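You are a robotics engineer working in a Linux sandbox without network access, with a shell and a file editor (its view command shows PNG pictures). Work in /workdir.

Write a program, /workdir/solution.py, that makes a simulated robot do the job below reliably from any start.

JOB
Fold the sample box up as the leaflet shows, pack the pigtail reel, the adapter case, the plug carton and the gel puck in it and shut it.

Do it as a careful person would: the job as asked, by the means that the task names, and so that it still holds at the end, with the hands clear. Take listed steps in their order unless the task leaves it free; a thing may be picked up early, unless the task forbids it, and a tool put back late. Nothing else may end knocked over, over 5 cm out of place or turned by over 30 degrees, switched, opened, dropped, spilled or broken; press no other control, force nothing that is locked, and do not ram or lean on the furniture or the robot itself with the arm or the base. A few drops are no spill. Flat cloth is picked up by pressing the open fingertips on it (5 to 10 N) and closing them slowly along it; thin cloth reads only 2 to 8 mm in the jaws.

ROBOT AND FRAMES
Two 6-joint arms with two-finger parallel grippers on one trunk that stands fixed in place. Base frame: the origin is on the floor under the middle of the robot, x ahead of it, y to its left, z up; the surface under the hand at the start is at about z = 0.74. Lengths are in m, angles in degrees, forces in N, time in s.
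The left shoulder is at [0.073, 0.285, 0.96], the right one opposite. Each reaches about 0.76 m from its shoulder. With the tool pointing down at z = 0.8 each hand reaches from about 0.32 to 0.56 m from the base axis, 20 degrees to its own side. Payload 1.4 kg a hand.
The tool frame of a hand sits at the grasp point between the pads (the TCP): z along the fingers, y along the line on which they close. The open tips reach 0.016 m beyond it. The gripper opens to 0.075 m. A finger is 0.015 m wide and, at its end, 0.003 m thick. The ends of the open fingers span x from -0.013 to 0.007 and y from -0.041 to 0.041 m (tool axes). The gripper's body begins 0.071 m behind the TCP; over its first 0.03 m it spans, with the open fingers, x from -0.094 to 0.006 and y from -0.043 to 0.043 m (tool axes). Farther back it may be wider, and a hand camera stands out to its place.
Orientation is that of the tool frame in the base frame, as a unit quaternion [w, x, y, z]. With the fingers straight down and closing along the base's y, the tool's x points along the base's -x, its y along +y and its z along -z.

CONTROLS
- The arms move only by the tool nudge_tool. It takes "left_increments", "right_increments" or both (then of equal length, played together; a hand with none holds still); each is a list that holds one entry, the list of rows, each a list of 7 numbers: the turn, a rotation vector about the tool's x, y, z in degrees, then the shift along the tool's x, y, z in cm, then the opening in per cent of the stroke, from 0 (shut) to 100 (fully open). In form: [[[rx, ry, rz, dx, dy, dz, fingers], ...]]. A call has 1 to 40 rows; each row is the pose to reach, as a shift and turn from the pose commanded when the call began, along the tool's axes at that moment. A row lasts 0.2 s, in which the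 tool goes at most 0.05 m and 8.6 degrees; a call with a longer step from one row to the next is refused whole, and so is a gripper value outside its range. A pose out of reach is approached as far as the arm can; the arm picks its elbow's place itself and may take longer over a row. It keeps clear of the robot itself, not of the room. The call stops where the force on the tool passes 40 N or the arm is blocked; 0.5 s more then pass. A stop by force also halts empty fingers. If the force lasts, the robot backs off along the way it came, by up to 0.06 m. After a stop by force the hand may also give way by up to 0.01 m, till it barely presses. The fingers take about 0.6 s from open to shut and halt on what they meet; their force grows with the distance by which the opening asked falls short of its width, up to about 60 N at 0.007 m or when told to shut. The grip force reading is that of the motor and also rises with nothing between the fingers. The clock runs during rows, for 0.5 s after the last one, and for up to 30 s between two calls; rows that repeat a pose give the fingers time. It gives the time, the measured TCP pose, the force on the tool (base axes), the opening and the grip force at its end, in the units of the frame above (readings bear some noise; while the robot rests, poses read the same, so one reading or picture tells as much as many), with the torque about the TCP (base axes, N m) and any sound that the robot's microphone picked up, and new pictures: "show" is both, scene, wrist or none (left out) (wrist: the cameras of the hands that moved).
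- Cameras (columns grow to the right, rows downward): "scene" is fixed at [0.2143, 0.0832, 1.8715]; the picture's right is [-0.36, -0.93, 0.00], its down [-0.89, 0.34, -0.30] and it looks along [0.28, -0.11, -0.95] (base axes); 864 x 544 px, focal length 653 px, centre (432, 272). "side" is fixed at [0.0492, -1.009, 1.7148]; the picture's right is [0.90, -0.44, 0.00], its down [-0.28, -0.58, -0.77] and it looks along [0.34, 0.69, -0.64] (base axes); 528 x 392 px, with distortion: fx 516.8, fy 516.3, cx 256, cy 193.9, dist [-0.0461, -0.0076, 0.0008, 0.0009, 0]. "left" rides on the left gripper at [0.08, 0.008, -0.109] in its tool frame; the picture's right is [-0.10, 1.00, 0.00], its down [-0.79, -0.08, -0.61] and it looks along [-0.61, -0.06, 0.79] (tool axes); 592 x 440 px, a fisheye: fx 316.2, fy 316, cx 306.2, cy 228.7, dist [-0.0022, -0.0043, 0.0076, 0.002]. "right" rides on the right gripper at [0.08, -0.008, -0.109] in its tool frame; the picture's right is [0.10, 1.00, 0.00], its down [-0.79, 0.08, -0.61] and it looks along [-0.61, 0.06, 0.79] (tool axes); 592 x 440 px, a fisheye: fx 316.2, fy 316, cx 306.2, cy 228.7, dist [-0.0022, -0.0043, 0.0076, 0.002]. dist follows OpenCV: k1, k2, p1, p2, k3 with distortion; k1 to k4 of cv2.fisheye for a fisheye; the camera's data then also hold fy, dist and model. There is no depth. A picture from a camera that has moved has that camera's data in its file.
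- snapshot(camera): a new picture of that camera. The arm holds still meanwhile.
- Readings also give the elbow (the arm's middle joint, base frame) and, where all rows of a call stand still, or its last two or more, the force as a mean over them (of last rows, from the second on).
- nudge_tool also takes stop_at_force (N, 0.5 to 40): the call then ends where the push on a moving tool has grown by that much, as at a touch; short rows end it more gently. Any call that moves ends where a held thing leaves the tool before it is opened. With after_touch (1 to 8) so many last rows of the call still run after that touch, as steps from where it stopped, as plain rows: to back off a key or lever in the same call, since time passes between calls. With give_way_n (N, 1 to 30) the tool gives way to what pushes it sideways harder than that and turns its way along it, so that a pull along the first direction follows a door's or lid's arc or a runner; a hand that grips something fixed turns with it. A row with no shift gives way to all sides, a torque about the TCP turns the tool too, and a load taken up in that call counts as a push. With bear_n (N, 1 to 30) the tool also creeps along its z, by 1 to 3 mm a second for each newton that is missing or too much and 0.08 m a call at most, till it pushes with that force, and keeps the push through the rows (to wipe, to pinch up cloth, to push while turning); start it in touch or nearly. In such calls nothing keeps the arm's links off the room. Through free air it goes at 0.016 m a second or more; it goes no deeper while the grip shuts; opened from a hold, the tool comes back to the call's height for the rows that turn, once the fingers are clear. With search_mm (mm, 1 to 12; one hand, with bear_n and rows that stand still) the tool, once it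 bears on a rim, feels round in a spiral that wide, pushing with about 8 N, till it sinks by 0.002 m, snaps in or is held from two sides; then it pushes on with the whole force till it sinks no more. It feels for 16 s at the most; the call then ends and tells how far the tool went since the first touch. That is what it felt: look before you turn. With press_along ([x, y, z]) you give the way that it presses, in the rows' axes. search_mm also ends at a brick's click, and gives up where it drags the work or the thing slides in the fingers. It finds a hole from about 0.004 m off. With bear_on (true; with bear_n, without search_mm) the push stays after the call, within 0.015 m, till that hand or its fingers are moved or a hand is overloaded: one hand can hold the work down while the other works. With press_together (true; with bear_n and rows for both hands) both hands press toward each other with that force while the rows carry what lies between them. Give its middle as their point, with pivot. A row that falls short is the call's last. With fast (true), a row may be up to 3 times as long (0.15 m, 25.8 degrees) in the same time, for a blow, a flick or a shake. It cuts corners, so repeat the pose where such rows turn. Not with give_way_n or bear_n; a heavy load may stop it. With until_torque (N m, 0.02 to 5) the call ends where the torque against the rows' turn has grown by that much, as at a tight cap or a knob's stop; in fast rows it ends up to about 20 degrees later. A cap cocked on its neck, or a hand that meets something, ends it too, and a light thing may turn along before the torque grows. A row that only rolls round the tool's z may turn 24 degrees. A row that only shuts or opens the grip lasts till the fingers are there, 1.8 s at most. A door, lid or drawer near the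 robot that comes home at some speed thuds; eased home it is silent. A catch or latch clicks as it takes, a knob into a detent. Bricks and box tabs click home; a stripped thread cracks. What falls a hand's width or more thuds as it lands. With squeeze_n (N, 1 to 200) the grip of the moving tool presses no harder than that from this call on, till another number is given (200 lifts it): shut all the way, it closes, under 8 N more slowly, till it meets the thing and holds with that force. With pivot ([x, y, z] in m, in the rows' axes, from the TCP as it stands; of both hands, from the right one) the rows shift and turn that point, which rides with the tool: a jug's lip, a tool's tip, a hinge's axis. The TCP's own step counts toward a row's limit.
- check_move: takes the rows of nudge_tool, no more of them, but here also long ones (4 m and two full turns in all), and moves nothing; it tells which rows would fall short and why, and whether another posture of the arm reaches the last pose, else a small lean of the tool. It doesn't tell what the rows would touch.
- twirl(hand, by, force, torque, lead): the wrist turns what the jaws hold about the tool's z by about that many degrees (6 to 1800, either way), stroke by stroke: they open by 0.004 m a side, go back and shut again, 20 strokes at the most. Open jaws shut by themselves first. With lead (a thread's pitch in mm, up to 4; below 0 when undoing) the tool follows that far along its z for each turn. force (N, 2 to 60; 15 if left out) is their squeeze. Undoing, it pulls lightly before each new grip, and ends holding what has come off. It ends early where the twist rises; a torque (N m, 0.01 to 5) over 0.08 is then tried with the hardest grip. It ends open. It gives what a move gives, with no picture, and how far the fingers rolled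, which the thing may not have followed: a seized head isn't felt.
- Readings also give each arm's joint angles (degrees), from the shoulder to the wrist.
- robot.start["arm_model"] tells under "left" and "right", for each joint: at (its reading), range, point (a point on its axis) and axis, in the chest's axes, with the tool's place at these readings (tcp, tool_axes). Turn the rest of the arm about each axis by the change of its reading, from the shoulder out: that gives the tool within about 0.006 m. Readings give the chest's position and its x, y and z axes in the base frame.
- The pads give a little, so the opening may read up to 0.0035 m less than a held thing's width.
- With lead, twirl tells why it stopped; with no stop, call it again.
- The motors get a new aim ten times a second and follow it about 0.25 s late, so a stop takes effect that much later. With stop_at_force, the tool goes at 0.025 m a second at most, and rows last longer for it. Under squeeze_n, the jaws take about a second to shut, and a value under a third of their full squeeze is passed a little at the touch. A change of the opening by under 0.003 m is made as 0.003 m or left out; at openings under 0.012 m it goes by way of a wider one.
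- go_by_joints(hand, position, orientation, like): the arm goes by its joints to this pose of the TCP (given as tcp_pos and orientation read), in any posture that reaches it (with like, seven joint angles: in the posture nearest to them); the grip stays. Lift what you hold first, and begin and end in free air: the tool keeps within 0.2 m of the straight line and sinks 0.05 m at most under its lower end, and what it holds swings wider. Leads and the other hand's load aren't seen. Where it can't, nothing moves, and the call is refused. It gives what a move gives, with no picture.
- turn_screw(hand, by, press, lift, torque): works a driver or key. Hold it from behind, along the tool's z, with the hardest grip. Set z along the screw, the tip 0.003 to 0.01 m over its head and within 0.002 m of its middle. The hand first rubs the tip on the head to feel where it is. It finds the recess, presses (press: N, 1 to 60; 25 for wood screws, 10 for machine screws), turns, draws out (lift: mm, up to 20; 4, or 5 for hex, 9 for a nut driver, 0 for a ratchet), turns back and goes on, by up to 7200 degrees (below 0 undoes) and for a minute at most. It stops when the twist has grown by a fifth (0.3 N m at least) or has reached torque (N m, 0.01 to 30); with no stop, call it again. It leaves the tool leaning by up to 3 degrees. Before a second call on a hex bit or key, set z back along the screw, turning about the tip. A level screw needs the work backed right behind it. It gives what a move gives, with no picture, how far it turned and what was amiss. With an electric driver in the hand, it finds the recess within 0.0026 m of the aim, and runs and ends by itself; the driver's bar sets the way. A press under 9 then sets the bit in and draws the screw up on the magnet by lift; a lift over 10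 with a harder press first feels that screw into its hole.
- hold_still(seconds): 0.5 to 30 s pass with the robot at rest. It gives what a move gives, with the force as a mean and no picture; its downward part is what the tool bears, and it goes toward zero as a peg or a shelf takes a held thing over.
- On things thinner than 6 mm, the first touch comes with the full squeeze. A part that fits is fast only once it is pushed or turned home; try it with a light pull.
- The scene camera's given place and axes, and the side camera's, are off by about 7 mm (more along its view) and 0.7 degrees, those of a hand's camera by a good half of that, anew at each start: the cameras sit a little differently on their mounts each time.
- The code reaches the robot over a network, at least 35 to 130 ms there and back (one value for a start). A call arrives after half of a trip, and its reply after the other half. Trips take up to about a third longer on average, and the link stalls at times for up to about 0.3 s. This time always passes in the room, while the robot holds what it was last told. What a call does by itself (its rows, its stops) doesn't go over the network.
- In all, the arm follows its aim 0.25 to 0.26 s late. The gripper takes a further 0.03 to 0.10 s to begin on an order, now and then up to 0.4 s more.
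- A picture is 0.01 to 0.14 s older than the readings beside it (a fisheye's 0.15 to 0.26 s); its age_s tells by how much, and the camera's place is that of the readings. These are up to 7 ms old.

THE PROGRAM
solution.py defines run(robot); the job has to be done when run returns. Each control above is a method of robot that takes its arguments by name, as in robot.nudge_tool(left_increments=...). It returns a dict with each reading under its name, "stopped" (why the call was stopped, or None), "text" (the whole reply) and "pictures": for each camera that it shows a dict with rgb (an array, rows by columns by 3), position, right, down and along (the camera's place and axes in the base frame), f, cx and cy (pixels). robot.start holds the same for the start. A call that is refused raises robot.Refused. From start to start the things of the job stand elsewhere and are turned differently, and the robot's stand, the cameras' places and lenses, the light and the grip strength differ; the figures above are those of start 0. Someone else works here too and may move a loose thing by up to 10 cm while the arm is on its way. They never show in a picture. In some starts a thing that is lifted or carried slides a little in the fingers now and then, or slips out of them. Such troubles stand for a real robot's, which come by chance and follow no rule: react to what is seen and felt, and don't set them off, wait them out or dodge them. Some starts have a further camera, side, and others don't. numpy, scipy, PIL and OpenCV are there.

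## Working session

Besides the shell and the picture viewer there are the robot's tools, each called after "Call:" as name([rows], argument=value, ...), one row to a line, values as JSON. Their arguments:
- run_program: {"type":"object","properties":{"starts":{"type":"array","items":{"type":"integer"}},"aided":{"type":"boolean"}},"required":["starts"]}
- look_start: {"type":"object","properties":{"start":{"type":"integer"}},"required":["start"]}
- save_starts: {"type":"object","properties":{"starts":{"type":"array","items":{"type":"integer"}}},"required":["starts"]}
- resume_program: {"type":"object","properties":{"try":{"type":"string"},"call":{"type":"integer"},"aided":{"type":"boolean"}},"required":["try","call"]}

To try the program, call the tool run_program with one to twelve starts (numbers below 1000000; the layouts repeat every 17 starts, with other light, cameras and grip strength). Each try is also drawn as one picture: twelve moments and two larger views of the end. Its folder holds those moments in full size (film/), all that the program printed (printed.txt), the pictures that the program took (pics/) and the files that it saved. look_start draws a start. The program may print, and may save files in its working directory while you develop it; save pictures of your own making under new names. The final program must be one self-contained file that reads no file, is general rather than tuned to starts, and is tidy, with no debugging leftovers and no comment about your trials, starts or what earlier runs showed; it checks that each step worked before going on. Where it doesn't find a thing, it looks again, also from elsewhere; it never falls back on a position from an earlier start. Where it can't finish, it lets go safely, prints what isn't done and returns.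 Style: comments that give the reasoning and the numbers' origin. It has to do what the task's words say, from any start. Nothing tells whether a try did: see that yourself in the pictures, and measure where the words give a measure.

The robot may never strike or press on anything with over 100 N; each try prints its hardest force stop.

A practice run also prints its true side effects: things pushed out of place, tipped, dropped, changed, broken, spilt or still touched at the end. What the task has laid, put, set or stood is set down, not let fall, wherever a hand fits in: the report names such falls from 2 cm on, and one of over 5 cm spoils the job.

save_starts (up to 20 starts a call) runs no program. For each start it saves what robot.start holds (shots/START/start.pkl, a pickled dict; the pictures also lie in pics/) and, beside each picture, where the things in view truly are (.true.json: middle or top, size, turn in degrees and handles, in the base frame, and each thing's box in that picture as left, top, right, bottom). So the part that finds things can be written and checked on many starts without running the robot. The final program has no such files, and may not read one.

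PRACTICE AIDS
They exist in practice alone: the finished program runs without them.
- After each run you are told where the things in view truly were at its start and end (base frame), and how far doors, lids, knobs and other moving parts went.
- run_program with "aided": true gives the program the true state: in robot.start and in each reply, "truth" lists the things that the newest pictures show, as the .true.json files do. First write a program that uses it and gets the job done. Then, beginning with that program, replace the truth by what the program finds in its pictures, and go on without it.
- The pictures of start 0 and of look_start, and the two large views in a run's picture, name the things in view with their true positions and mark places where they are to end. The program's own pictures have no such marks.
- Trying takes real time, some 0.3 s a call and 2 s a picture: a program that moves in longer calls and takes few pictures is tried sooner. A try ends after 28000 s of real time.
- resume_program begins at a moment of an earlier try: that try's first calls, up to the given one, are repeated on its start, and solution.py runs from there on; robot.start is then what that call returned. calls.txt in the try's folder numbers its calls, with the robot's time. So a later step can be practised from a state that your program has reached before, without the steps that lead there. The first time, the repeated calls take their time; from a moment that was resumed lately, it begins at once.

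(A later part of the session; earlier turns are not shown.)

```bash
cd /workdir && for s in 205 206 208 210; do echo "== $s"; grep -E " W |mark|squeezed|dragged|click" runs/095_start$s/log.txt | sed -n '1,200p' | awk '/squeezed/{p=1} p' | cut -c1-190 | head -40; done
```

```text
== 205
[480] squeezed: l tip[  2 -70  12] miss[ 2  3 -3][1 0 0] g8.7/29 F[ 1 -3 -1] box 0.373 0.029 1 y178 t0 e[11  0 -1]0 top=73/53 inner=107/0 S+=88/82 S-=88/84
[482] dragged -8: l tip[  2 -72  11] miss[ 2  0 -4][ 2 -1  1] g10.3/34 F[ 4 -8  6] box 0.374 0.029 1 y178 t0 e[10  0 -1]0 top=76/53 inner=104/0 S+=89/82 S-=89/84
[483] !! None ['heard: click, click']
[484] dragged -14: l tip[  2 -73  10] miss[ 2  0 -4][ 3 -2  1] g13.6/34 F[ 1 -9 11] box 0.374 0.029 0 y178 t0 e[10  0  0]0 top=80/53 inner=100/0
=== mark front_rolled call 494 t=649
[507] W pinch shut_on_card f89.6 t81.4 i99.2 tilt1 r tip[  3 -70  20] miss[ 3  3 -3][ 1 -1  0] g8.7/54 F[ 0 -1  4] [-0.04  0.09  0.03]
[510] W raise_back crease_over f90.6 t82.5 i98.1 tilt82 r tip[  4  93 151] miss[ 4  6 -3][1 1 1] g9.0/54 F[ 1  4 11] [ 0.66  0.14 -0.05]
[514] W raise_back crease_over f89.7 t80.9 i99.6 tilt0 r tip[ -2 -77  22] miss[-2 -3 -1][-2 -1  0] g8.7/54 F[1 3 4] [-0.03 -0.27  0.09]
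=== mark back_up call 521 t=686
[534] W pinch shut_on_card f89.8 t80.4 i100.1 tilt0 l tip[ -1 -71  23] miss[-1  2  1][0 0 0] g8.7/54 F[-1  1  2] [ 0.02 -0.29  0.07]
[537] W fold_lid_edges offer f89.6 t80.0 i100.5 tilt10 l tip[-88 -47  24] miss[-1 -1  1][-1  0  1] g8.7/54 F[3 1 3] [-0.27 -0.11  0.03]
[541] W pinch travel f89.6 t80.0 i100.5 tilt10 l tip[  0 -72  24] miss[ 0 -1  1][0 0 0] g8.7/54 F[2 1 1] [-0.07 -0.22  0.08]
[545] W pinch home_in f89.6 t80.0 i100.5 tilt10 l tip[  0 -73  24] miss[ 0 -1  0][0 0 0] g8.7/54 F[2 2 3] [-0.06  0.    0.04]
[549] W fold_wing pinch f89.6 t80.0 i100.5 tilt10 l tip[  0 -73  24] miss[ 0 -1  0][0 0 0] g8.7/54 F[2 2 4] [-0.09 -0.08  0.07]
[551] W pinch shut_on_card f89.6 t79.9 i100.5 tilt10 l tip[  0 -73  24] miss[ 0 -1  0][0 0 0] g8.7/54 F[2 2 3] [-0.12  0.06  0.03]
[554] W fold_wing crease_over f89.6 t79.3 i101.1 tilt10 l tip[  0 -73  24] miss[ 0 -1  1][0 0 1] g8.7/54 F[1 1 4] [-0.26  0.01  0.32]
[558] W fold_wing crease_over f89.6 t79.3 i101.1 tilt10 l tip[ -1 -74  24] miss[-1 -1  1][0 0 1] g8.7/54 F[2 2 5] [-0.21  0.03  0.12]
[560] W fold_wing unhand f89.6 t79.3 i101.1 tilt10 l tip[ -1 -74  24] miss[ 0 -1  1][0 0 1] g8.7/54 F[1 1 3] [-0.05 -0.08  0.13]
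[562] W fold_lid_edges offer f89.6 t79.4 i101.1 tilt15 l tip[-17 -76  24] miss[ 2  4 -1][ 0 -1 -2] g8.7/54 F[3 2 4] [-0.11  0.27 -0.08]
[566] W pinch travel f89.6 t79.4 i101.1 tilt15 l tip[  0 -75  24] miss[ 2  4 -1][ 0 -1 -1] g8.7/54 F[3 1 4] [-0.01  0.06 -0.11]
[570] W pinch home_in f89.6 t79.4 i101.1 tilt15 l tip[ -1 -75  24] miss[ 2  4 -1][ 0 -1 -1] g8.7/55 F[3 1 4] [-0.03 -0.02 -0.14]
[574] W pinch home_in f89.6 t79.4 i101.1 tilt15 l tip[ -1 -75  24] miss[ 2  4 -1][0 0 0] g8.7/54 F[3 1 5] [-0.04 -0.01 -0.12]
[578] W fold_wing pinch f89.6 t79.4 i101.1 tilt15 l tip[ -1 -75  24] miss[ 2  4 -1][1 0 0] g8.7/54 F[2 2 4] [-0.03  0.08 -0.07]
[580] W pinch shut_on_card f89.6 t79.3 i101.1 tilt15 l tip[ -1 -75  24] miss[ 2  4 -1][1 0 0] g8.7/54 F[2 3 6] [-0.17 -0.05 -0.1 ]
[583] W fold_wing crease_over f89.6 t79.5 i101.0 tilt16 l tip[ -1 -74  23] miss[ 2  5 -1][ 1  0 -1] g8.7/54 F[1 1 5] [-0.1  -0.27 -0.36]
[587] W fold_wing crease_over f89.6 t79.5 i101.0 tilt16 l tip[ -1 -74  23] miss[ 2  5 -1][ 1 -1 -1] g8.7/54 F[2 2 5] [-0.11  0.05 -0.07]
[589] W fold_wing unhand f89.6 t79.5 i101.0 tilt16 l tip[ -1 -74  23] miss[ 2  5 -1][1 0 0] g8.7/54 F[2 2 4] [-0.02  0.03 -0.11]
[591] W fold_lid_edges offer f89.6 t79.5 i101.0 tilt0 l tip[ 78 -86  27] miss[-6  1  1][ 1  0 -1] g8.7/53 F[-2 -1  4] [ 0.11 -0.32  0.02]
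[595] W pinch travel f89.6 t79.5 i101.0 tilt0 l tip[  0 -75  24] miss[-4  3  1][0 1 0] g8.7/54 F[-2  0  3] [ 0.02 -0.24 -0.07]
[599] W pinch home_in f89.6 t79.5 i101.0 tilt0 l tip[  1 -75  24] miss[-4  3  1][0 1 0] g8.7/54 F[-3  2  1] [ 0.03 -0.2  -0.02]
[603] W pinch home_in f89.6 t79.5 i101.0 tilt0 l tip[  1 -75  24] miss[-4  3  1][0 1 0] g8.7/54 F[-2  0  2] [ 0.05 -0.2   0.02]
[607] W fold_flap pinch f89.6 t79.5 i101.0 tilt0 l tip[  1 -75  24] miss[-4  3  1][0 0 0] g8.7/54 F[-2  0  2] [ 0.03 -0.16 -0.02]
[609] W pinch shut_on_card f89.6 t79.5 i101.0 tilt0 l tip[  1 -75  24] miss[-3  3  1][0 0 0] g8.7/53 F[-2  1  2] [ 0.04 -0.1   0.01]
[612] W fold_flap crease_over f89.6 t79.4 i101.1 tilt0 l tip[  2 -73  24] miss[-3  4  1][1 0 1] g8.7/54 F[-2  1  1] [ 0.06 -0.21  0.  ]
[616] W fold_flap crease_over f89.7 t79.4 i101.1 tilt0 l tip[  2 -73  23] miss[-2  4  1][0 0 1] g8.7/54 F[0 1 1] [ 0.07 -0.01 -0.11]
[618] W fold_flap unhand f89.6 t79.4 i101.1 tilt0 l tip[  2 -73  23] miss[-2  4  1][0 0 1] g8.7/54 F[-2  0  1] [ 0.05 -0.03  0.05]
[620] W park travel f89.6 t79.4 i101.1 tilt0 l tip[  3 -73  23] miss[-2  4  1][0 0 1] g8.7/54 F[0 1 1] [ 0.05  0.07 -0.  ]
[622] W fold_lid_edges offer f89.6 t79.4 i101.1 tilt0 l tip[  3 -73  23] miss[-2  4  1][1 0 1] g8.7/54 F[-1  2  1] [ 0.06 -0.24  0.12]
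[626] W fold_lid_edges bring f89.6 t79.3 i101.1 tilt2 l tip[ 83 -36  25] miss[ 2 -1  2][0 0 0] g8.7/54 F[1 0 4] [-0.26  0.1   0.04]
=== mark edges_in call 633 t=813
== 206
[476] squeezed: l tip[  1 -70  15] miss[1 3 0][1 0 0] g9.0/27 F[ 1 -3  2] box 0.388 0.025 0 y178 t0 e[ 1 13  0]2 top=71/57 inner=109/0 S+=88/81 S-=88/83
[478] dragged -8: l tip[  1 -71  14] miss[ 1  1 -1][ 2 -1  0] g10.2/30 F[ 2 -7  8] box 0.388 0.025 0 y178 t0 e[ 1 13  0]2 top=76/57 inner=104/0 S+=88/81 S-=88/83
[479] !! None ['heard: click, click']
[480] dragged -14: l tip[  2 -72  13] miss[ 2  1 -1][ 3 -2  0] g13.1/30 F[ 0 -7 12] box 0.388 0.025 0 y178 t0 e[ 1 13  0]2 top=80/57 inner=100/0
=== mark front_rolled call 490 t=649
[502] W pinch shut_on_card f89.6 t81.1 i99.4 tilt0 r tip[  0 -73  22] miss[ 0  0 -1][0 0 0] g8.6/57 F[ 1 -1  2] [-0.04 -0.05 -0.05]
[505] W raise_back crease_over f90.5 t81.9 i98.6 tilt83 r tip[  1  92 150] miss[ 1  4 -3][1 0 0] g8.6/57 F[-2  1  6] [0.28 0.05 0.17]
[509] W raise_back crease_over f90.1 t81.7 i98.9 tilt0 r tip[ -5 -76  24] miss[-5 -2  1][-2  0  0] g8.6/57 F[1 3 3] [ 0.03 -0.24  0.13]
=== mark back_up call 516 t=685
[525] W pinch shut_on_card f90.0 t80.6 i100.0 tilt0 l tip[  0 -68  23] miss[0 4 1][1 0 0] g8.6/57 F[0 1 1] [ 0.1  -0.06 -0.01]
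[528] W fold_lid_edges offer f89.6 t80.1 i100.4 tilt10 l tip[-83 -33  23] miss[0 1 0][0 0 2] g8.6/57 F[ 2 -1  2] [-0.15 -0.09  0.07]
[532] W pinch travel f89.6 t80.1 i100.4 tilt10 l tip[ -1 -71  24] miss[ 0  2 -1][1 0 1] g8.6/56 F[1 2 1] [-0.11 -0.18  0.08]
[536] W pinch home_in f89.6 t80.1 i100.4 tilt10 l tip[ -1 -71  23] miss[ 0  2 -1][1 0 1] g8.6/57 F[1 1 2] [-0.08 -0.2   0.1 ]
[540] W pinch home_in f89.6 t80.1 i100.4 tilt10 l tip[ -1 -71  23] miss[ 0  2 -1][1 0 1] g8.6/57 F[0 1 2] [-0.06 -0.09  0.09]
[544] W pinch home_in f89.6 t80.1 i100.4 tilt10 l tip[ -1 -72  23] miss[ 0  2 -1][1 0 1] g8.6/57 F[0 1 3] [-0.03 -0.12  0.03]
[546] W fold_wing pinch f89.6 t80.1 i100.4 tilt10 l tip[  0 -72  23] miss[ 0  2 -1][1 0 1] g8.6/57 F[1 0 3] [-0.09 -0.15  0.07]
[548] W pinch shut_on_card f89.6 t80.1 i100.4 tilt10 l tip[ -1 -72  23] miss[ 0  2 -1][1 0 1] g8.6/57 F[1 2 3] [-0.11  0.02  0.08]
[551] W fold_wing crease_over f90.0 t80.0 i100.5 tilt12 l tip[  0 -70  23] miss[ 0  3 -1][1 0 0] g8.6/57 F[2 1 0] [0.07 0.03 0.13]
[555] W fold_wing crease_over f89.6 t79.0 i101.4 tilt10 l tip[  1 -72  22] miss[ 0  2 -1][1 0 0] g8.6/57 F[2 3 5] [-0.35  0.18 -0.02]
[557] W fold_wing unhand f89.6 t79.2 i101.2 tilt10 l tip[  1 -73  22] miss[ 1  2 -1][1 0 0] g8.6/57 F[1 1 3] [-0.08 -0.12  0.01]
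[559] W fold_lid_edges offer f89.6 t79.2 i101.2 tilt13 l tip[-17 -79  23] miss[ 2  2 -1][ 0  0 -2] g8.6/57 F[3 2 2] [-0.14  0.18 -0.06]
[563] W pinch travel f89.6 t79.2 i101.2 tilt14 l tip[ -2 -72  24] miss[ 1  3 -1][ 1  0 -1] g8.6/57 F[4 2 1] [-0.02  0.17 -0.12]
[567] W pinch home_in f89.6 t79.2 i101.2 tilt14 l tip[ -2 -72  24] miss[ 1  3 -1][1 0 0] g8.6/56 F[4 1 3] [-0.07  0.   -0.07]
[571] W pinch home_in f89.6 t79.2 i101.2 tilt14 l tip[ -2 -72  24] miss[ 1  3 -1][ 1  0 -1] g8.6/56 F[3 1 2] [-0.07  0.01 -0.08]
[575] W pinch home_in f89.6 t79.2 i101.2 tilt14 l tip[ -2 -72  24] miss[ 0  3 -1][1 0 0] g8.6/57 F[3 0 2] [-0.08 -0.01 -0.04]
[577] W fold_wing pinch f89.6 t79.2 i101.2 tilt14 l tip[ -2 -72  24] miss[ 0  3 -1][1 0 0] g8.6/57 F[3 1 2] [-0.06 -0.04 -0.02]
[579] W pinch shut_on_card f89.6 t79.2 i101.2 tilt14 l tip[ -2 -72  24] miss[ 0  3 -1][1 0 0] g8.6/57 F[3 1 3] [-0.1   0.04 -0.1 ]
[582] W fold_wing crease_over f89.6 t79.2 i101.2 tilt15 l tip[ -2 -71  24] miss[ 0  4 -1][ 1  0 -1] g8.6/57 F[3 1 3] [-0.14 -0.21 -0.33]
[586] W fold_wing crease_over f89.6 t79.2 i101.2 tilt15 l tip[ -2 -71  24] miss[ 0  3 -1][ 1  0 -1] g8.6/57 F[2 1 2] [-0.06  0.01 -0.02]
[588] W fold_wing unhand f89.6 t79.2 i101.2 tilt15 l tip[ -3 -71  24] miss[-1  3 -1][1 0 0] g8.6/57 F[3 1 3] [-0.04  0.03 -0.08]
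[590] W fold_lid_edges offer f90.0 t79.3 i101.2 tilt0 l tip[ 81 -83  28] miss[-5  1  2][ 1  1 -1] g8.6/57 F[-2  0  1] [ 0.1   0.07 -0.13]
[594] W pinch travel f90.1 t79.3 i101.2 tilt0 l tip[  0 -72  25] miss[-3  3  2][1 0 0] g8.6/57 F[-1  1  2] [ 0.06 -0.06 -0.08]
[598] W pinch home_in f90.1 t79.3 i101.2 tilt0 l tip[  0 -72  23] miss[-3  3  2][1 0 0] g8.6/56 F[-1  1  1] [ 0.09 -0.02 -0.09]
[602] W pinch home_in f90.1 t79.3 i101.2 tilt0 l tip[  0 -72  23] miss[-3  3  2][1 0 0] g8.6/57 F[-2  0  1] [ 0.05 -0.21 -0.06]
[606] W fold_flap pinch f90.1 t79.3 i101.2 tilt0 l tip[  0 -72  23] miss[-3  2  2][1 0 0] g8.6/57 F[-2  1  1] [ 0.07 -0.01 -0.09]
[608] W pinch shut_on_card f90.1 t79.3 i101.2 tilt0 l tip[  0 -72  23] miss[-3  2  2][1 0 0] g8.6/57 F[-1  0  1] [ 0.11 -0.13 -0.03]
[611] W fold_flap crease_over f90.0 t79.3 i101.2 tilt0 l tip[  1 -71  22] miss[-2  4  2][1 0 1] g8.6/57 F[-1  1  0] [ 0.1  -0.19 -0.14]
[615] W fold_flap crease_over f90.0 t79.3 i101.2 tilt0 l tip[  1 -71  22] miss[-2  4  2][1 0 1] g8.6/57 F[-2  0  0] [ 0.06 -0.29  0.1 ]
[617] W fold_flap unhand f90.0 t79.3 i101.2 tilt0 l tip[  1 -71  22] miss[-2  4  2][1 0 1] g8.6/58 F[-1  0 -1] [ 0.07 -0.08  0.04]
[619] W park travel f90.0 t79.3 i101.2 tilt0 l tip[  2 -71  22] miss[-1  4  2][1 0 1] g8.6/57 F[-1  0  0] [ 0.07 -0.06  0.06]
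== 208
[574] squeezed: l tip[  6 -71  11] miss[ 6  2 -4][1 0 0] g8.7/27 F[ 1 -2  0] box 0.375 0.030 0 y-178 t0 e[12 -5  0]-1 top=76/51 inner=105/0
[575] !! None ['heard: click, click']
[576] dragged -8: l tip[  6 -72  11] miss[ 6  0 -4][ 2 -1  0] g10.6/33 F[ 3 -8  9] box 0.375 0.030 0 y-178 t0 e[12 -5  0]-1 top=80/51 inner=101/0
=== mark front_rolled call 586 t=756
[599] W pinch shut_on_card f89.6 t81.3 i99.2 tilt2 r tip[  3 -75  24] miss[ 3 -1  1][0 0 0] g8.7/52 F[2 3 2] [-0.11 -0.05 -0.05]
[602] W raise_back crease_over f90.6 t83.0 i97.6 tilt81 r tip[ -4  95 151] miss[-3  7 -3][1 0 0] g8.7/52 F[-1  2  7] [0.51 0.01 0.06]
[606] W raise_back crease_over f89.5 t82.0 i98.5 tilt0 r tip[  2 -87  25] miss[  2 -13   2][-3  0  1] g8.7/52 F[1 4 4] [-0.06 -0.16  0.13]
=== mark back_up call 613 t=792
[622] W pinch shut_on_card f89.5 t83.4 i97.2 tilt2 l tip[  3 -71  24] miss[3 3 1][ 0  0 -1] g8.7/52 F[1 0 1] [-0.03 -0.15 -0.  ]
[625] W fold_lid_edges offer f89.5 t83.4 i97.2 tilt14 l tip[-90 -30  24] miss[3 4 1][1 0 1] g8.7/52 F[3 0 3] [-0.18 -0.09  0.05]
[629] W pinch travel f89.5 t83.4 i97.2 tilt14 l tip[  3 -73  25] miss[ 0  7 -1][1 1 0] g8.7/52 F[0 3 3] [-0.08 -0.17  0.11]
[633] W pinch home_in f89.5 t83.4 i97.2 tilt15 l tip[  3 -73  24] miss[ 0  7 -1][1 1 0] g8.7/52 F[2 2 3] [-0.08 -0.11  0.09]
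[637] W fold_wing pinch f89.5 t83.4 i97.2 tilt15 l tip[  3 -73  24] miss[ 0  7 -1][1 1 0] g8.7/52 F[1 3 2] [-0.03 -0.13  0.08]
[639] W pinch shut_on_card f89.5 t83.4 i97.2 tilt15 l tip[  3 -73  24] miss[ 1  6 -1][1 1 0] g8.7/52 F[1 3 2] [-0.15  0.08  0.07]
[642] W fold_wing crease_over f89.5 t83.6 i96.9 tilt16 l tip[  4 -71  24] miss[ 2  8 -1][2 1 0] g8.7/52 F[3 2 2] [0.01 0.17 0.24]
[646] W fold_wing crease_over f89.5 t83.1 i97.5 tilt14 l tip[  3 -74  25] miss[ 0  6 -1][1 1 0] g8.7/52 F[1 2 7] [-0.26  0.09  0.09]
[648] W fold_wing unhand f89.5 t83.3 i97.2 tilt15 l tip[  3 -74  25] miss[ 0  5 -1][1 1 0] g8.7/52 F[0 2 4] [-0.06 -0.12  0.12]
[650] W fold_lid_edges offer f89.5 t83.3 i97.2 tilt18 l tip[-17 -78  26] miss[ 0  8 -2][ 1  0 -3] g8.7/52 F[-2  0  3] [-0.12  0.2  -0.08]
[654] W pinch travel f89.5 t83.3 i97.2 tilt19 l tip[  2 -74  25] miss[ 1  8 -2][ 1  0 -1] g8.7/53 F[-1  0  1] [-0.02 -0.01 -0.07]
[658] W pinch home_in f89.5 t83.3 i97.2 tilt19 l tip[  2 -74  24] miss[ 1  8 -2][ 1  0 -1] g8.7/52 F[-3  0  1] [-0.02  0.07 -0.05]
[662] W pinch home_in f89.5 t83.3 i97.2 tilt19 l tip[  2 -74  24] miss[ 1  8 -2][ 1  0 -1] g8.7/52 F[-3 -1  1] [-0.04 -0.07 -0.06]
[666] W fold_wing pinch f89.5 t83.3 i97.2 tilt19 l tip[  2 -74  24] miss[ 1  8 -2][ 1  0 -1] g8.7/52 F[-3  1  1] [-0.02  0.04 -0.04]
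[668] W pinch shut_on_card f89.5 t83.1 i97.4 tilt19 l tip[  2 -74  24] miss[ 1  8 -2][ 1  0 -1] g8.7/52 F[-3  0  3] [-0.18 -0.08 -0.09]
[671] W fold_wing crease_over f89.5 t83.1 i97.4 tilt19 l tip[  2 -75  25] miss[ 1  8 -2][ 1  0 -1] g8.7/52 F[-2  0  1] [-0.11 -0.17 -0.2 ]
[675] W fold_wing crease_over f89.5 t83.1 i97.4 tilt19 l tip[  2 -74  25] miss[ 1  8 -2][ 1  0 -1] g8.7/52 F[-1  0  1] [-0.   -0.02 -0.05]
[677] W fold_wing unhand f89.5 t83.1 i97.4 tilt19 l tip[  2 -75  25] miss[ 1  8 -2][ 1  0 -1] g8.7/52 F[0 0 0] [-0.07  0.03 -0.08]
[679] W fold_lid_edges offer f89.5 t83.1 i97.4 tilt3 l tip[ 85 -89  30] miss[-1  1 -1][ 0  0 -1] g8.7/52 F[-2 -1  3] [ 0.12 -0.32  0.02]
[683] W pinch travel f89.5 t83.1 i97.4 tilt2 l tip[  3 -74  25] miss[ 1  0 -1][0 0 0] g8.7/52 F[-2  1  2] [-0.05 -0.22 -0.  ]
[687] W pinch home_in f89.5 t83.1 i97.4 tilt2 l tip[  3 -74  24] miss[ 1  0 -1][0 0 0] g8.7/52 F[-2  1  1] [-0.05 -0.17 -0.  ]
[691] W pinch home_in f89.5 t83.1 i97.4 tilt2 l tip[  3 -74  23] miss[ 1  0 -1][0 0 0] g8.7/52 F[-2  0  2] [-0.06 -0.18 -0.03]
[695] W fold_flap pinch f89.5 t83.1 i97.4 tilt2 l tip[  3 -73  23] miss[ 1  0 -1][0 0 0] g8.7/52 F[-2  0  2] [-0.07 -0.19  0.02]
[697] W pinch shut_on_card f89.5 t83.1 i97.4 tilt2 l tip[  3 -73  23] miss[ 1  0 -1][0 0 0] g8.7/52 F[-1  0  1] [-0.01 -0.13 -0.01]
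[700] W fold_flap crease_over f89.5 t82.9 i97.6 tilt1 l tip[  4 -74  23] miss[ 3  0 -1][0 0 0] g8.7/52 F[-2  0  1] [-0.11 -0.11 -0.09]
[704] W fold_flap crease_over f89.5 t82.9 i97.6 tilt2 l tip[  4 -72  23] miss[ 3  2 -1][0 0 0] g8.7/52 F[-2  0  2] [-0.02 -0.37  0.07]
[706] W fold_flap unhand f89.5 t82.9 i97.6 tilt2 l tip[  5 -72  23] miss[ 3  1 -1][0 0 0] g8.7/52 F[-2  1  1] [-0.06 -0.07  0.  ]
[708] W park travel f89.5 t82.9 i97.6 tilt2 l tip[  5 -72  23] miss[ 3  1 -1][0 0 0] g8.7/52 F[0 0 2] [-0.06  0.11  0.02]
[710] W fold_lid_edges offer f89.5 t82.9 i97.6 tilt2 l tip[  5 -73  23] miss[2 2 0][0 1 0] g8.7/52 F[-1  1  4] [-0.01 -0.24  0.06]
[714] W fold_lid_edges bring f89.5 t82.9 i97.6 tilt4 l tip[ 79 -32  26] miss[3 0 0][ 0  0 -1] g8.7/52 F[0 0 1] [-0.18 -0.01 -0.02]
=== mark edges_in call 721 t=917
== 210
[500] squeezed: l tip[  1 -71  16] miss[1 2 1][ 1 -1  0] g8.9/26 F[ 1 -2 -1] box 0.386 0.033 1 y180 t0 e[ 1  0 -1]-0 top=71/55 inner=109/0 S+=88/79 S-=88/82
[502] dragged -8: l tip[  1 -71  15] miss[1 1 0][ 2 -1  1] g10.7/29 F[ 3 -6  7] box 0.386 0.033 0 y180 t0 e[1 0 0]-0 top=77/55 inner=104/0 S+=89/79 S-=89/82
[503] !! None ['heard: click, click']
[504] dragged -14: l tip[  1 -72  14] miss[1 0 0][ 2 -2  1] g13.7/29 F[ 3 -8 11] box 0.386 0.033 0 y180 t0 e[1 0 0]-0 top=81/55 inner=100/0
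=== mark front_rolled call 514 t=683
[526] W pinch shut_on_card f89.5 t82.0 i98.5 tilt1 r tip[  2 -74  22] miss[ 2  0 -1][0 0 0] g8.9/55 F[0 1 2] [-0.03 -0.03  0.04]
[529] W raise_back crease_over f90.6 t83.2 i97.4 tilt82 r tip[  0  91 150] miss[ 0  3 -3][1 1 0] g8.9/55 F[0 3 8] [ 0.55  0.08 -0.1 ]
[533] W raise_back crease_over f90.1 t82.3 i98.3 tilt0 r tip[ -1 -81  23] miss[-1 -8  0][-2 -1  0] g8.9/56 F[1 3 4] [ 0.03 -0.19  0.15]
=== mark back_up call 540 t=718
[549] W pinch shut_on_card f89.6 t81.4 i99.1 tilt0 l tip[  1 -69  25] miss[1 4 2][0 0 0] g8.9/55 F[1 0 1] [0.07 0.18 0.04]
[552] W fold_lid_edges offer f89.6 t81.1 i99.4 tilt10 l tip[-90 -33  26] miss[-2  1  3][0 1 2] g8.9/55 F[ 3 -1  2] [-0.06  0.05  0.09]
[556] W pinch travel f89.6 t81.1 i99.4 tilt11 l tip[  0 -72  26] miss[-1  1  3][0 0 0] g8.9/55 F[3 1 1] [-0.11  0.08  0.03]
[560] W pinch home_in f89.6 t81.1 i99.4 tilt11 l tip[  0 -72  25] miss[-1  1  3][0 0 0] g8.9/55 F[3 1 2] [-0.06  0.11  0.09]
[564] W pinch home_in f89.6 t81.1 i99.4 tilt11 l tip[  0 -72  25] miss[-1  1  3][0 0 0] g8.9/55 F[1 1 2] [-0.09 -0.13  0.05]
[568] W pinch home_in f89.6 t81.0 i99.4 tilt11 l tip[  1 -73  25] miss[-1  1  3][0 0 0] g8.9/55 F[2 1 2] [-0.05 -0.01  0.05]
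[570] W fold_wing pinch f89.6 t81.0 i99.4 tilt11 l tip[  1 -73  25] miss[-1  1  3][0 0 0] g8.9/54 F[2 2 1] [-0.08 -0.02  0.05]
[572] W pinch shut_on_card f89.6 t81.0 i99.5 tilt11 l tip[  1 -73  25] miss[-1  1  3][0 0 0] g8.9/55 F[2 2 2] [-0.13  0.07 -0.  ]
[575] W fold_wing crease_over f89.6 t80.8 i99.7 tilt11 l tip[  1 -73  25] miss[-1  1  3][0 0 0] g8.9/55 F[3 1 3] [-0.18 -0.01  0.21]
[579] W fold_wing crease_over f89.6 t80.6 i99.9 tilt10 l tip[  1 -74  25] miss[-1  0  3][0 0 0] g8.9/56 F[2 2 3] [-0.18  0.07  0.02]
[581] W fold_wing unhand f89.6 t80.6 i99.9 tilt11 l tip[  1 -74  25] miss[-1  0  3][0 0 0] g8.9/55 F[1 1 2] [-0.03 -0.08  0.02]
[583] W fold_lid_edges offer f89.6 t80.6 i99.9 tilt14 l tip[-15 -77  26] miss[1 3 2][ 0  0 -3] g8.9/55 F[1 2 3] [-0.08  0.07 -0.04]
[587] W pinch travel f89.6 t80.6 i99.9 tilt15 l tip[  0 -73  25] miss[0 4 1][ 0  0 -1] g8.9/54 F[2 1 4] [-0.09 -0.06 -0.14]
[591] W pinch home_in f89.6 t80.6 i99.9 tilt15 l tip[  0 -73  25] miss[1 4 1][ 0  0 -1] g8.9/55 F[1 1 4] [-0.07  0.03 -0.1 ]
[595] W pinch home_in f89.6 t80.6 i99.9 tilt15 l tip[  0 -73  25] miss[0 4 1][ 0  0 -1] g8.9/55 F[2 2 4] [-0.07  0.02 -0.07]
[599] W fold_wing pinch f89.6 t80.6 i99.9 tilt15 l tip[  0 -73  25] miss[0 4 1][ 1  0 -1] g8.9/55 F[3 1 4] [-0.08  0.08 -0.11]
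[601] W pinch shut_on_card f89.6 t80.6 i99.9 tilt15 l tip[  0 -73  25] miss[0 4 1][ 1  0 -1] g8.9/55 F[2 2 5] [-0.08 -0.06 -0.13]
[604] W fold_wing crease_over f89.6 t80.7 i99.8 tilt16 l tip[ -1 -71  25] miss[0 5 1][ 1  0 -1] g8.9/55 F[1 2 4] [-0.08 -0.29 -0.29]
[608] W fold_wing crease_over f89.6 t80.5 i99.9 tilt16 l tip[ -1 -71  25] miss[0 5 1][ 1  0 -1] g8.9/55 F[2 1 2] [-0.13  0.13 -0.07]
[610] W fold_wing unhand f89.6 t80.5 i99.9 tilt16 l tip[ -1 -71  25] miss[0 5 1][ 1  0 -1] g8.9/55 F[1 1 4] [-0.04  0.04 -0.1 ]
[612] W fold_lid_edges offer f89.6 t80.5 i99.9 tilt0 l tip[ 84 -85  28] miss[-2  1  2][ 1  1 -1] g8.9/55 F[-3  0  4] [ 0.17 -0.41  0.07]
[616] W pinch travel f89.6 t80.5 i99.9 tilt0 l tip[  1 -73  27] miss[-1  1  3][1 0 0] g8.9/55 F[-2  1  3] [ 0.03 -0.33 -0.05]
[620] W pinch home_in f89.6 t80.5 i99.9 tilt0 l tip[  1 -73  26] miss[-1  1  2][1 0 0] g8.9/55 F[-2  1  3] [ 0.03 -0.32 -0.06]
[624] W pinch home_in f89.6 t80.5 i99.9 tilt0 l tip[  1 -73  26] miss[-1  0  2][1 0 0] g8.9/55 F[-2  1  3] [-0.   -0.26 -0.06]
[628] W fold_flap pinch f89.6 t80.5 i99.9 tilt0 l tip[  2 -74  26] miss[0 0 2][1 0 0] g8.9/55 F[-2  0  3] [ 0.02 -0.29  0.  ]
[630] W pinch shut_on_card f89.6 t80.5 i99.9 tilt0 l tip[  2 -74  26] miss[0 0 2][1 0 0] g8.9/55 F[-2  0  2] [ 0.03 -0.19 -0.07]
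[633] W fold_flap crease_over f89.6 t80.4 i100.0 tilt0 l tip[  3 -72  26] miss[0 1 2][1 0 1] g8.9/55 F[-2  1  2] [ 0.05 -0.11 -0.04]
[637] W fold_flap crease_over f89.6 t80.4 i100.0 tilt0 l tip[  3 -72  25] miss[1 2 2][1 0 1] g8.9/55 F[-1  1  2] [-0.04 -0.19 -0.05]
[639] W fold_flap unhand f89.6 t80.4 i100.0 tilt0 l tip[  3 -72  26] miss[1 2 2][1 0 1] g8.9/55 F[-1  2  2] [ 0.   -0.1   0.04]
[641] W park travel f89.6 t80.4 i100.0 tilt0 l tip[  3 -72  26] miss[1 1 2][1 0 1] g8.9/55 F[-1  1  2] [ 0.07  0.08 -0.01]
[643] W fold_lid_edges offer f89.6 t80.4 i100.0 tilt0 l tip[  3 -72  25] miss[1 1 3][1 0 1] g8.9/55 F[-1  1  3] [ 0.08 -0.17  0.08]
```

```bash
cd /workdir && cat src/b_vision.py | sed -n 1,330p
```

```text
# ---------------------------------------------------------------- cameras

def camera_pose(pic):
    return pose(np.c_[pic["right"], pic["down"], pic["along"]], pic["position"])


def project(pic, P):
    """Pixels of points given in the camera's frame."""
    x, y, z = P[..., 0], P[..., 1], P[..., 2]
    if pic.get("model") == "fisheye":
        r = np.hypot(x, y) + 1e-12
        t = np.arctan2(r, z)
        scale = t * np.polyval([*pic["dist"][::-1], 1], t * t) / r
        a, b = x * scale, y * scale
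    else:
        a, b = x / np.maximum(z, 1e-6), y / np.maximum(z, 1e-6)
        if "dist" in pic:
            k1, k2, p1, p2, k3 = pic["dist"]
            r2 = a * a + b * b
            scale = np.polyval([k3, k2, k1, 1], r2)
            a, b = (a * scale + 2 * p1 * a * b + p2 * (r2 + 2 * a * a),
                    b * scale + p1 * (r2 + 2 * b * b) + 2 * p2 * a * b)
    return np.stack([pic["f"] * a + pic["cx"], pic.get("fy", pic["f"]) * b + pic["cy"]], -1)


def sample(image, pixels, outside=0):
    """Image values between pixels; the first pixel's middle is at (0.5, 0.5)."""
    q = np.clip(pixels - 0.5, -9, 9999).astype(np.float32)
    return cv2.remap(image, q[..., 0], q[..., 1], cv2.INTER_LINEAR, borderValue=[outside] * 3)


def colours(pic):
    """Log red/green, log blue/green and log brightness, each less the mat's.

    Measuring against the teal mat takes out every camera's own cast and exposure."""
    if "colours" not in pic:
        log = np.log(pic["rgb"].astype(np.float32) + 12)
        c = np.dstack([log[..., 0] - log[..., 1], log[..., 2] - log[..., 1], log.mean(2)])
        mat = np.array([-0.36, 0.01, 4.95], np.float32)
        for reach in (0.16, 0.07):
            near = (abs(c[..., 0] - mat[0]) < reach) & (abs(c[..., 1] - mat[1]) < 0.7 * reach)
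            if near.sum() > 500:
                mat = np.median(c[near], 0)
        pic["colours"] = c - mat
    return pic["colours"]


def evidence(pic):
    """1 where the picture shows brown card, -1 where it shows the mat, 0 where it shows anything else.

    The black fingers reflect brown light too, but are darker than card in the shade."""
    if "evidence" not in pic:
        a, b, light = np.moveaxis(colours(pic), -1, 0)
        card = (a > 0.42) & (a < 0.75) & (b < -0.14) & (b > -0.5) & (light > -0.65)
        pic["evidence"] = np.float32(card) - (np.hypot(a, b) < 0.12)
    return pic["evidence"]


def nudged(T, x):
    """A pose changed by three turns (degrees) and three shifts (mm) along its own axes."""
    return T @ pose(turn(x[:3]), x[3:6] / 1000)


def solve(residual, x, spread, scales, weight=1.0):
    """One robust Gauss-Newton step, with a prior of the given spread about zero."""
    r = residual(x)
    J = np.array([(residual(x + 0.01 * e) - r) / 0.01 for e in np.eye(len(x))]).T
    prior, step = 1 / np.asarray(spread, float) ** 2, np.zeros(len(x))
    for scale in scales:
        w = weight / (1 + ((r + J @ step) / scale) ** 2) / max(1.0, scale) ** 2
        step = -np.linalg.solve(J.T @ (J * w[:, None]) + np.diag(prior), J.T @ (w * r) + prior * x)
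    return x + step


def steepest(profile, s):
    """Where each row of values rises most, between the positions s."""
    g = np.maximum(np.diff(profile, axis=1), 0) ** 2
    return (g * (s[..., 1:] + s[..., :-1]) / 2).sum(1) / (g.sum(1) + 1e-9)


def fit_mount(pic, M, gap):
    """The hand camera's true pose in the tool frame, from its given pose M and the fingers' outline.

    The mounts are some 4 mm off, more than the card is thick. The outline (mm) runs up a finger's
    back, over its 2.75 mm end and down the flared side of its pad."""
    points, along = [], []
    for s in (-1, 1):
        corners = np.array([[6, 6.3, -4.7], [6, 2.75, 15.3], [6, 0, 15.3], [-5, 0, 15.3], [-22, 0, -4.7]])
        corners = (corners / 1000 + gap / 2 * Y) * [1, s, 1]
        stops = np.linspace(0.05, 0.85, 9), np.linspace(0.4, 0.6, 5), (0.3, 0.5, 0.7), np.linspace(0.15, 0.9, 7)
        for a, b, ts in zip(corners, corners[1:], stops):
            points += [a + (b - a) * t for t in ts]
            along += [s * unit(b - a)] * len(ts)
    points, half = np.array(points), len(points) // 2
    uv = project(pic, apply(inv(M), points))
    t = project(pic, apply(inv(M), points + 0.001 * np.array(along))) - uv
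    normal = np.c_[-t[:, 1], t[:, 0]] / np.linalg.norm(t, axis=1)[:, None]
    grey = cv2.GaussianBlur(pic["rgb"].astype(np.float32).sum(2), (0, 0), 0.7)
    log = np.log(grey + 30)
    shifts = np.mgrid[-24:25, -24:25].reshape(2, -1).T[:, None]
    score = np.clip(sample(log, uv + shifts + 2 * normal) - sample(log, uv + shifts - 2 * normal), -0.5, 0.5)
    uv[:half] += shifts[score[:, :half].sum(1).argmax()]
    uv[half:] += shifts[score[:, half:].sum(1).argmax()]
    s = np.arange(-3.5, 3.51, 0.5)
    profile = sample(grey, uv[:, None] + normal[:, None] * s[:, None])
    seen, clear = uv + normal * steepest(profile, s)[:, None], profile[:, -1] > 1.3 * profile[:, 0]

    def residual(x):
        return ((project(pic, apply(inv(nudged(M, x)), points)) - seen) * normal).sum(1)

    x = np.zeros(6)
    for scale in (20, 3, 1, 0.5, 0.4):
        x = solve(residual, x, [0.3] * 3 + [3] * 3, [scale], 4.0 * clear)
    return nudged(M, x)


# ---------------------------------------------------------------- the box
# Box frame: on the table under the base's middle, x along the long side, y towards the lid.
# The panels' outlines (mm) were measured in pictures of the flat blank.

CARD = 0.003


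def make_panels():
    """name: (parent, a point on its crease, the crease's axis, outline in the flat blank)."""
    def mirrored(outline):
        return [(-x, y) for x, y in outline][::-1]

    def whole(half):
        return half + mirrored(half)

    P = {"base": ("", (0, 0), (0, 0), whole([(91.5, -76.5), (91.5, 76.5)]))}
    P["front"] = ("base", (0, -76.5), (-1, 0), whole([(93, -121.7), (93, -76.5)]))
    P["top"] = ("front", (0, -121.7), (-1, 0), whole([(88.6, -128.4), (88.6, -121.7)]))
    P["inner"] = ("top", (0, -128.4), (-1, 0), whole(
        [(33, -171.2), (34.5, -174.1), (66.1, -174.1), (67.6, -171.2), (85.8, -171.2), (88.6, -128.4)]))
    P["back"] = ("base", (0, 76.5), (1, 0), whole([(91.4, 76.5), (91.4, 121.3)]))
    P["lid"] = ("back", (0, 121.3), (1, 0), whole([(87, 121.3), (87, 264.5)]))
    P["flap"] = ("lid", (0, 264.5), (1, 0), whole([(82.5, 264.5), (70.2, 301.3)]))
    for s, flip in ((1, list), (-1, mirrored)):
        P["side", s] = ("base", (91.5 * s, 0), (0, -s), flip(
            [(91.5, -73.2), (136.5, -73.2), (136.5, 73.2), (91.5, 73.2)]))
        P["ear", s, -1] = (("side", s), (0, -73.2), (-1, 0), flip(
            [(94.9, -131.7), (124.6, -131.7), (134.6, -111.9), (134.6, -73.2), (94.9, -73.2)]))
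        P["ear", s, 1] = (("side", s), (0, 73.2), (1, 0), flip(
            [(94.9, 73.2), (134.6, 73.2), (134.6, 105.5), (124.5, 125.7), (94.9, 125.7)]))
        P["wing", s] = ("lid", (87 * s, 0), (0, -s), flip(
            [(87, 127.2), (100, 132.8), (112, 146.4), (123.9, 168.4), (123.9, 243.5), (87, 258.2)]))
    slot = [(32.2, -72.1), (32.2, -67.5), (68.7, -67.5), (68.7, -72.1)]
    return ({name: (parent, np.array([*pivot, 1.5]) / 1000, np.array([*axis, 0.0]), np.array(outline) / 1000)
             for name, (parent, pivot, axis, outline) in P.items()},
            [np.array(slot) / 1000, np.array(mirrored(slot)) / 1000])


PANELS, SLOTS = make_panels()


def frames(angles):
    """Where each panel has gone from its place in the flat blank, at these crease angles."""
    F = {"": np.eye(4)}
    for name, (parent, pivot, axis, _) in PANELS.items():
        F[name] = F[parent] @ about(pivot, axis * angles.get(name, 0.0))
    del F[""]
    return F


def inside(outline, p):
    a, b = outline[None], np.roll(outline, -1, 0)[None]
    x, y = p[:, None, 0], p[:, None, 1]
    crosses = (a[..., 1] > y) != (b[..., 1] > y)
    crosses &= x < a[..., 0] + (y - a[..., 1]) * (b[..., 0] - a[..., 0]) / (b[..., 1] - a[..., 1] + 1e-15)
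    return crosses.sum(1) % 2 == 1


def rim_points(step=0.005):
    """Points round every panel and slot: the panel's number, the point and the way out of the card."""
    rows = []
    for k, outline in [(k, p[3]) for k, p in enumerate(PANELS.values())] + [(0, slot) for slot in SLOTS]:
        for a, b in zip(outline, np.roll(outline, -1, 0)):
            n, t = round(np.linalg.norm(b - a) / step), unit(b - a)
            rows += [(k, *(a + (b - a) * (i + 0.5) / n), CARD / 2, t[1], -t[0], 0) for i in range(n)]
    rows = np.array(rows)
    return rows[:, 0].astype(int), rows[:, 1:4], rows[:, 4:]


RIM = rim_points()
# The outlines with their edges cut in four, since a fisheye bends them.
OUTLINES = {name: np.array([(*(a + (b - a) * i / 4), CARD / 2) for a, b in zip(p[3], np.roll(p[3], -1, 0))
                            for i in range(4)]) for name, p in PANELS.items()}


def placed(F, panel, P):
    M = np.array(list(F.values()))[panel]
    return np.einsum("nij,nj->ni", M[:, :3, :3], P) + M[:, :3, 3]


def first_hit(F, eye, rays):
    """The multiple of each ray at which it first meets the card (inf: never)."""
    nearest = np.full(len(rays), np.inf)
    for name, T in F.items():
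        o, d = apply(inv(T), eye), rays @ T[:3, :3]
        for face in (0, CARD):
            t = (face - o[2]) / np.where(abs(d[:, 2]) < 1e-9, 1e-9, d[:, 2])
            p = o[:2] + t[:, None] * d[:, :2]
            hit = (t > 0) & (t < nearest) & inside(PANELS[name][3], p)
            if name == "base":
                hit &= ~inside(SLOTS[0], p) & ~inside(SLOTS[1], p)
            nearest[hit] = t[hit]
    return nearest


def silhouette(pic, C, angles):
    """The rim points that a camera at C (box frame) sees against the mat, with pixels, normals and distances."""
    panel, P, out = RIM
    F, eye, Ci = frames(angles), C[:3, 3], inv(C)
    R = np.array(list(F.values()))[panel, :3, :3]
    out, up = np.einsum("nij,nj->ni", R, out), R[:, :, 2]
    along, view = np.cross(up, out), placed(F, panel, P) - eye
    distance = np.linalg.norm(view, axis=1)
    # Of a cut edge that faces the camera the far corner makes the outline, else the near one.
    corner = np.sign((up * view).sum(1)) * np.where((out * view).sum(1) < 0, 1, -1)
    P = P + np.outer(corner * CARD / 2, UP)
    points = placed(F, panel, P)
    beside = np.cross(view, along)
    beside *= (np.sign((beside * out).sum(1)) / (np.linalg.norm(beside, axis=1) + 1e-9))[:, None]
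    uv = project(pic, apply(Ci, points))
    t = project(pic, apply(Ci, points + 0.001 * along)) - uv
    normal = np.c_[t[:, 1], -t[:, 0]] / (np.linalg.norm(t, axis=1)[:, None] + 1e-9)
    normal *= np.sign(((project(pic, apply(Ci, points + 0.001 * beside)) - uv) * normal).sum(1))[:, None]
    size = np.array(pic["rgb"].shape[1::-1])
    k = np.flatnonzero((uv > 4).all(1) & (uv < size - 4).all(1) & (apply(Ci, points)[:, 2] > 0.01))
    past = points[k] + beside[k] * np.maximum(0.0022, 2.5 * distance[k] / pic["f"])[:, None]
    k = k[np.isinf(first_hit(F, eye, past - eye))]
    return panel[k], P[k], uv[k], normal[k], distance[k]


def card_edges(pic, uv, normal, reach):
    """How far along each normal brown card gives way to teal mat, and where it does so at all."""
    rgb = pic["rgb"].astype(np.float32)
    s = np.arange(-reach.max() - 4, reach.max() + 4.01, 0.5)
    line = sample(rgb, uv[:, None] + normal[:, None] * s[:, None])
    warm = line[..., 0] - line[..., 2]
    tone, i = warm / (line.sum(2) + 30), np.arange(8, len(s) - 8)
    card = np.max([tone[:, i - k] for k in (4, 6, 8)], 0) > 0.09
    mat = np.min([tone[:, i + k] for k in (3, 5, 7)], 0) < -0.05
    drop = tone[:, i - 3] - tone[:, i + 3] + tone[:, i - 1] - tone[:, i + 1]
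    far = abs(s[i]) / reach[:, None]
    score = np.where(card & mat & (far <= 1), drop * (1 - 0.5 * far**2), 0)
    window = i[score.argmax(1)][:, None] + np.arange(-6, 7)
    return steepest(-np.take_along_axis(warm, window, 1), s[window]), score.max(1) > 0.12


def drawn(pic, C, angles):
    """1 at the pixels that the box covers for a camera at C (box frame)."""
    mask, Ci = np.zeros(pic["rgb"].shape[:2], np.uint8), inv(C)
    for name, F in frames(angles).items():
        uv = np.clip(project(pic, apply(Ci @ F, OUTLINES[name])) - 0.5, -3000, 3000)
        cv2.fillPoly(mask, [np.int32(8 * uv)], 1, shift=3)
    return mask


class Estimate:
    """A Kalman filter over all that the pictures tell, in degrees and mm.

    A joint stands some degrees off its reading: by a fixed offset, and by a play that changes
    as it moves. The scene camera's mount, the box's pose and its creases make up the rest."""

    FIXED = {"left": np.arange(0, 6), "right": np.arange(6, 12)}
    PLAY = {"left": np.arange(12, 18), "right": np.arange(18, 24)}
    SCENE, BOX = np.arange(24, 30), np.arange(30, 36)
    CREASE = {name: 35 + k for k, name in enumerate(PANELS) if k}
    PLAY_SPREAD = 0.4

    def __init__(self):
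        self.x, self.origin = np.zeros(50), np.eye(4)
        self.P = np.diag(np.r_[[1.5, 1.5, 2, 2.5, 2, 2] * 2, [self.PLAY_SPREAD] * 12,
                               0.5, 0.5, 0.5, 5, 5, 10, [1] * 6, [0.1] * 14] ** 2)

    def offsets(self, hand, x=None):
        x = self.x if x is None else x
        return x[self.FIXED[hand]] + x[self.PLAY[hand]]

    def box(self, x=None):
        return nudged(self.origin, (self.x if x is None else x)[self.BOX])

    def angles(self, x=None):
        return {name: (self.x if x is None else x)[k] for name, k in self.CREASE.items()}

    def rim(self):
        return apply(self.box(), placed(frames(self.angles()), *RIM[:2]))

    def camera(self, pic, x=None):
        if "hand" in pic:
            return tool_at(pic["hand"], pic["joints"] + self.offsets(pic["hand"], x)) @ pic["mount"]
        return nudged(camera_pose(pic), (self.x if x is None else x)[self.SCENE])

    def reset(self, k, value, spread):
        self.x[k], self.P[k], self.P[:, k] = value, 0, 0
        self.P[k, k] = np.square(spread)

    def expect(self, crease, angle, spread):
        self.reset(self.CREASE[crease], angle, spread)

    def put_box(self, T, mm, degrees, lying=True):
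        self.origin = on_table(*T[:2, 3], yaw_of(T)) if lying else T
        self.reset(self.BOX, 0, [0.25, 0.25, degrees, mm, mm, 0.4] if lying else [degrees] * 3 + [mm] * 3)

    def box_touched(self, mm=2.0, degrees=1.0):
        self.P[self.BOX, self.BOX] += np.square([0, 0, degrees, mm, mm, 0])

    def arm_moved(self, hand, travel):
        """The play is taken to be a new one after the joints have turned by some 20 degrees."""
        k, keep = self.PLAY[hand], np.exp(-0.2 - travel / 20)
        self.x[k] *= keep
        self.P[k] *= keep
        self.P[:, k] *= keep
        self.P[k, k] += (1 - keep**2) * self.PLAY_SPREAD**2

    def view(self, pic, x=None):
        return inv(self.box(x)) @ self.camera(pic, x)

    def reconsider(self, pics, options):
        """Takes the option for some creases' angles with which the box covers the most card and the least mat.

        A change must be worth two pixels a degree, so that a crease which isn't in view stays as expected."""
        now, views = self.angles(), [self.view(pic) for pic in pics]

        def score(option):
```

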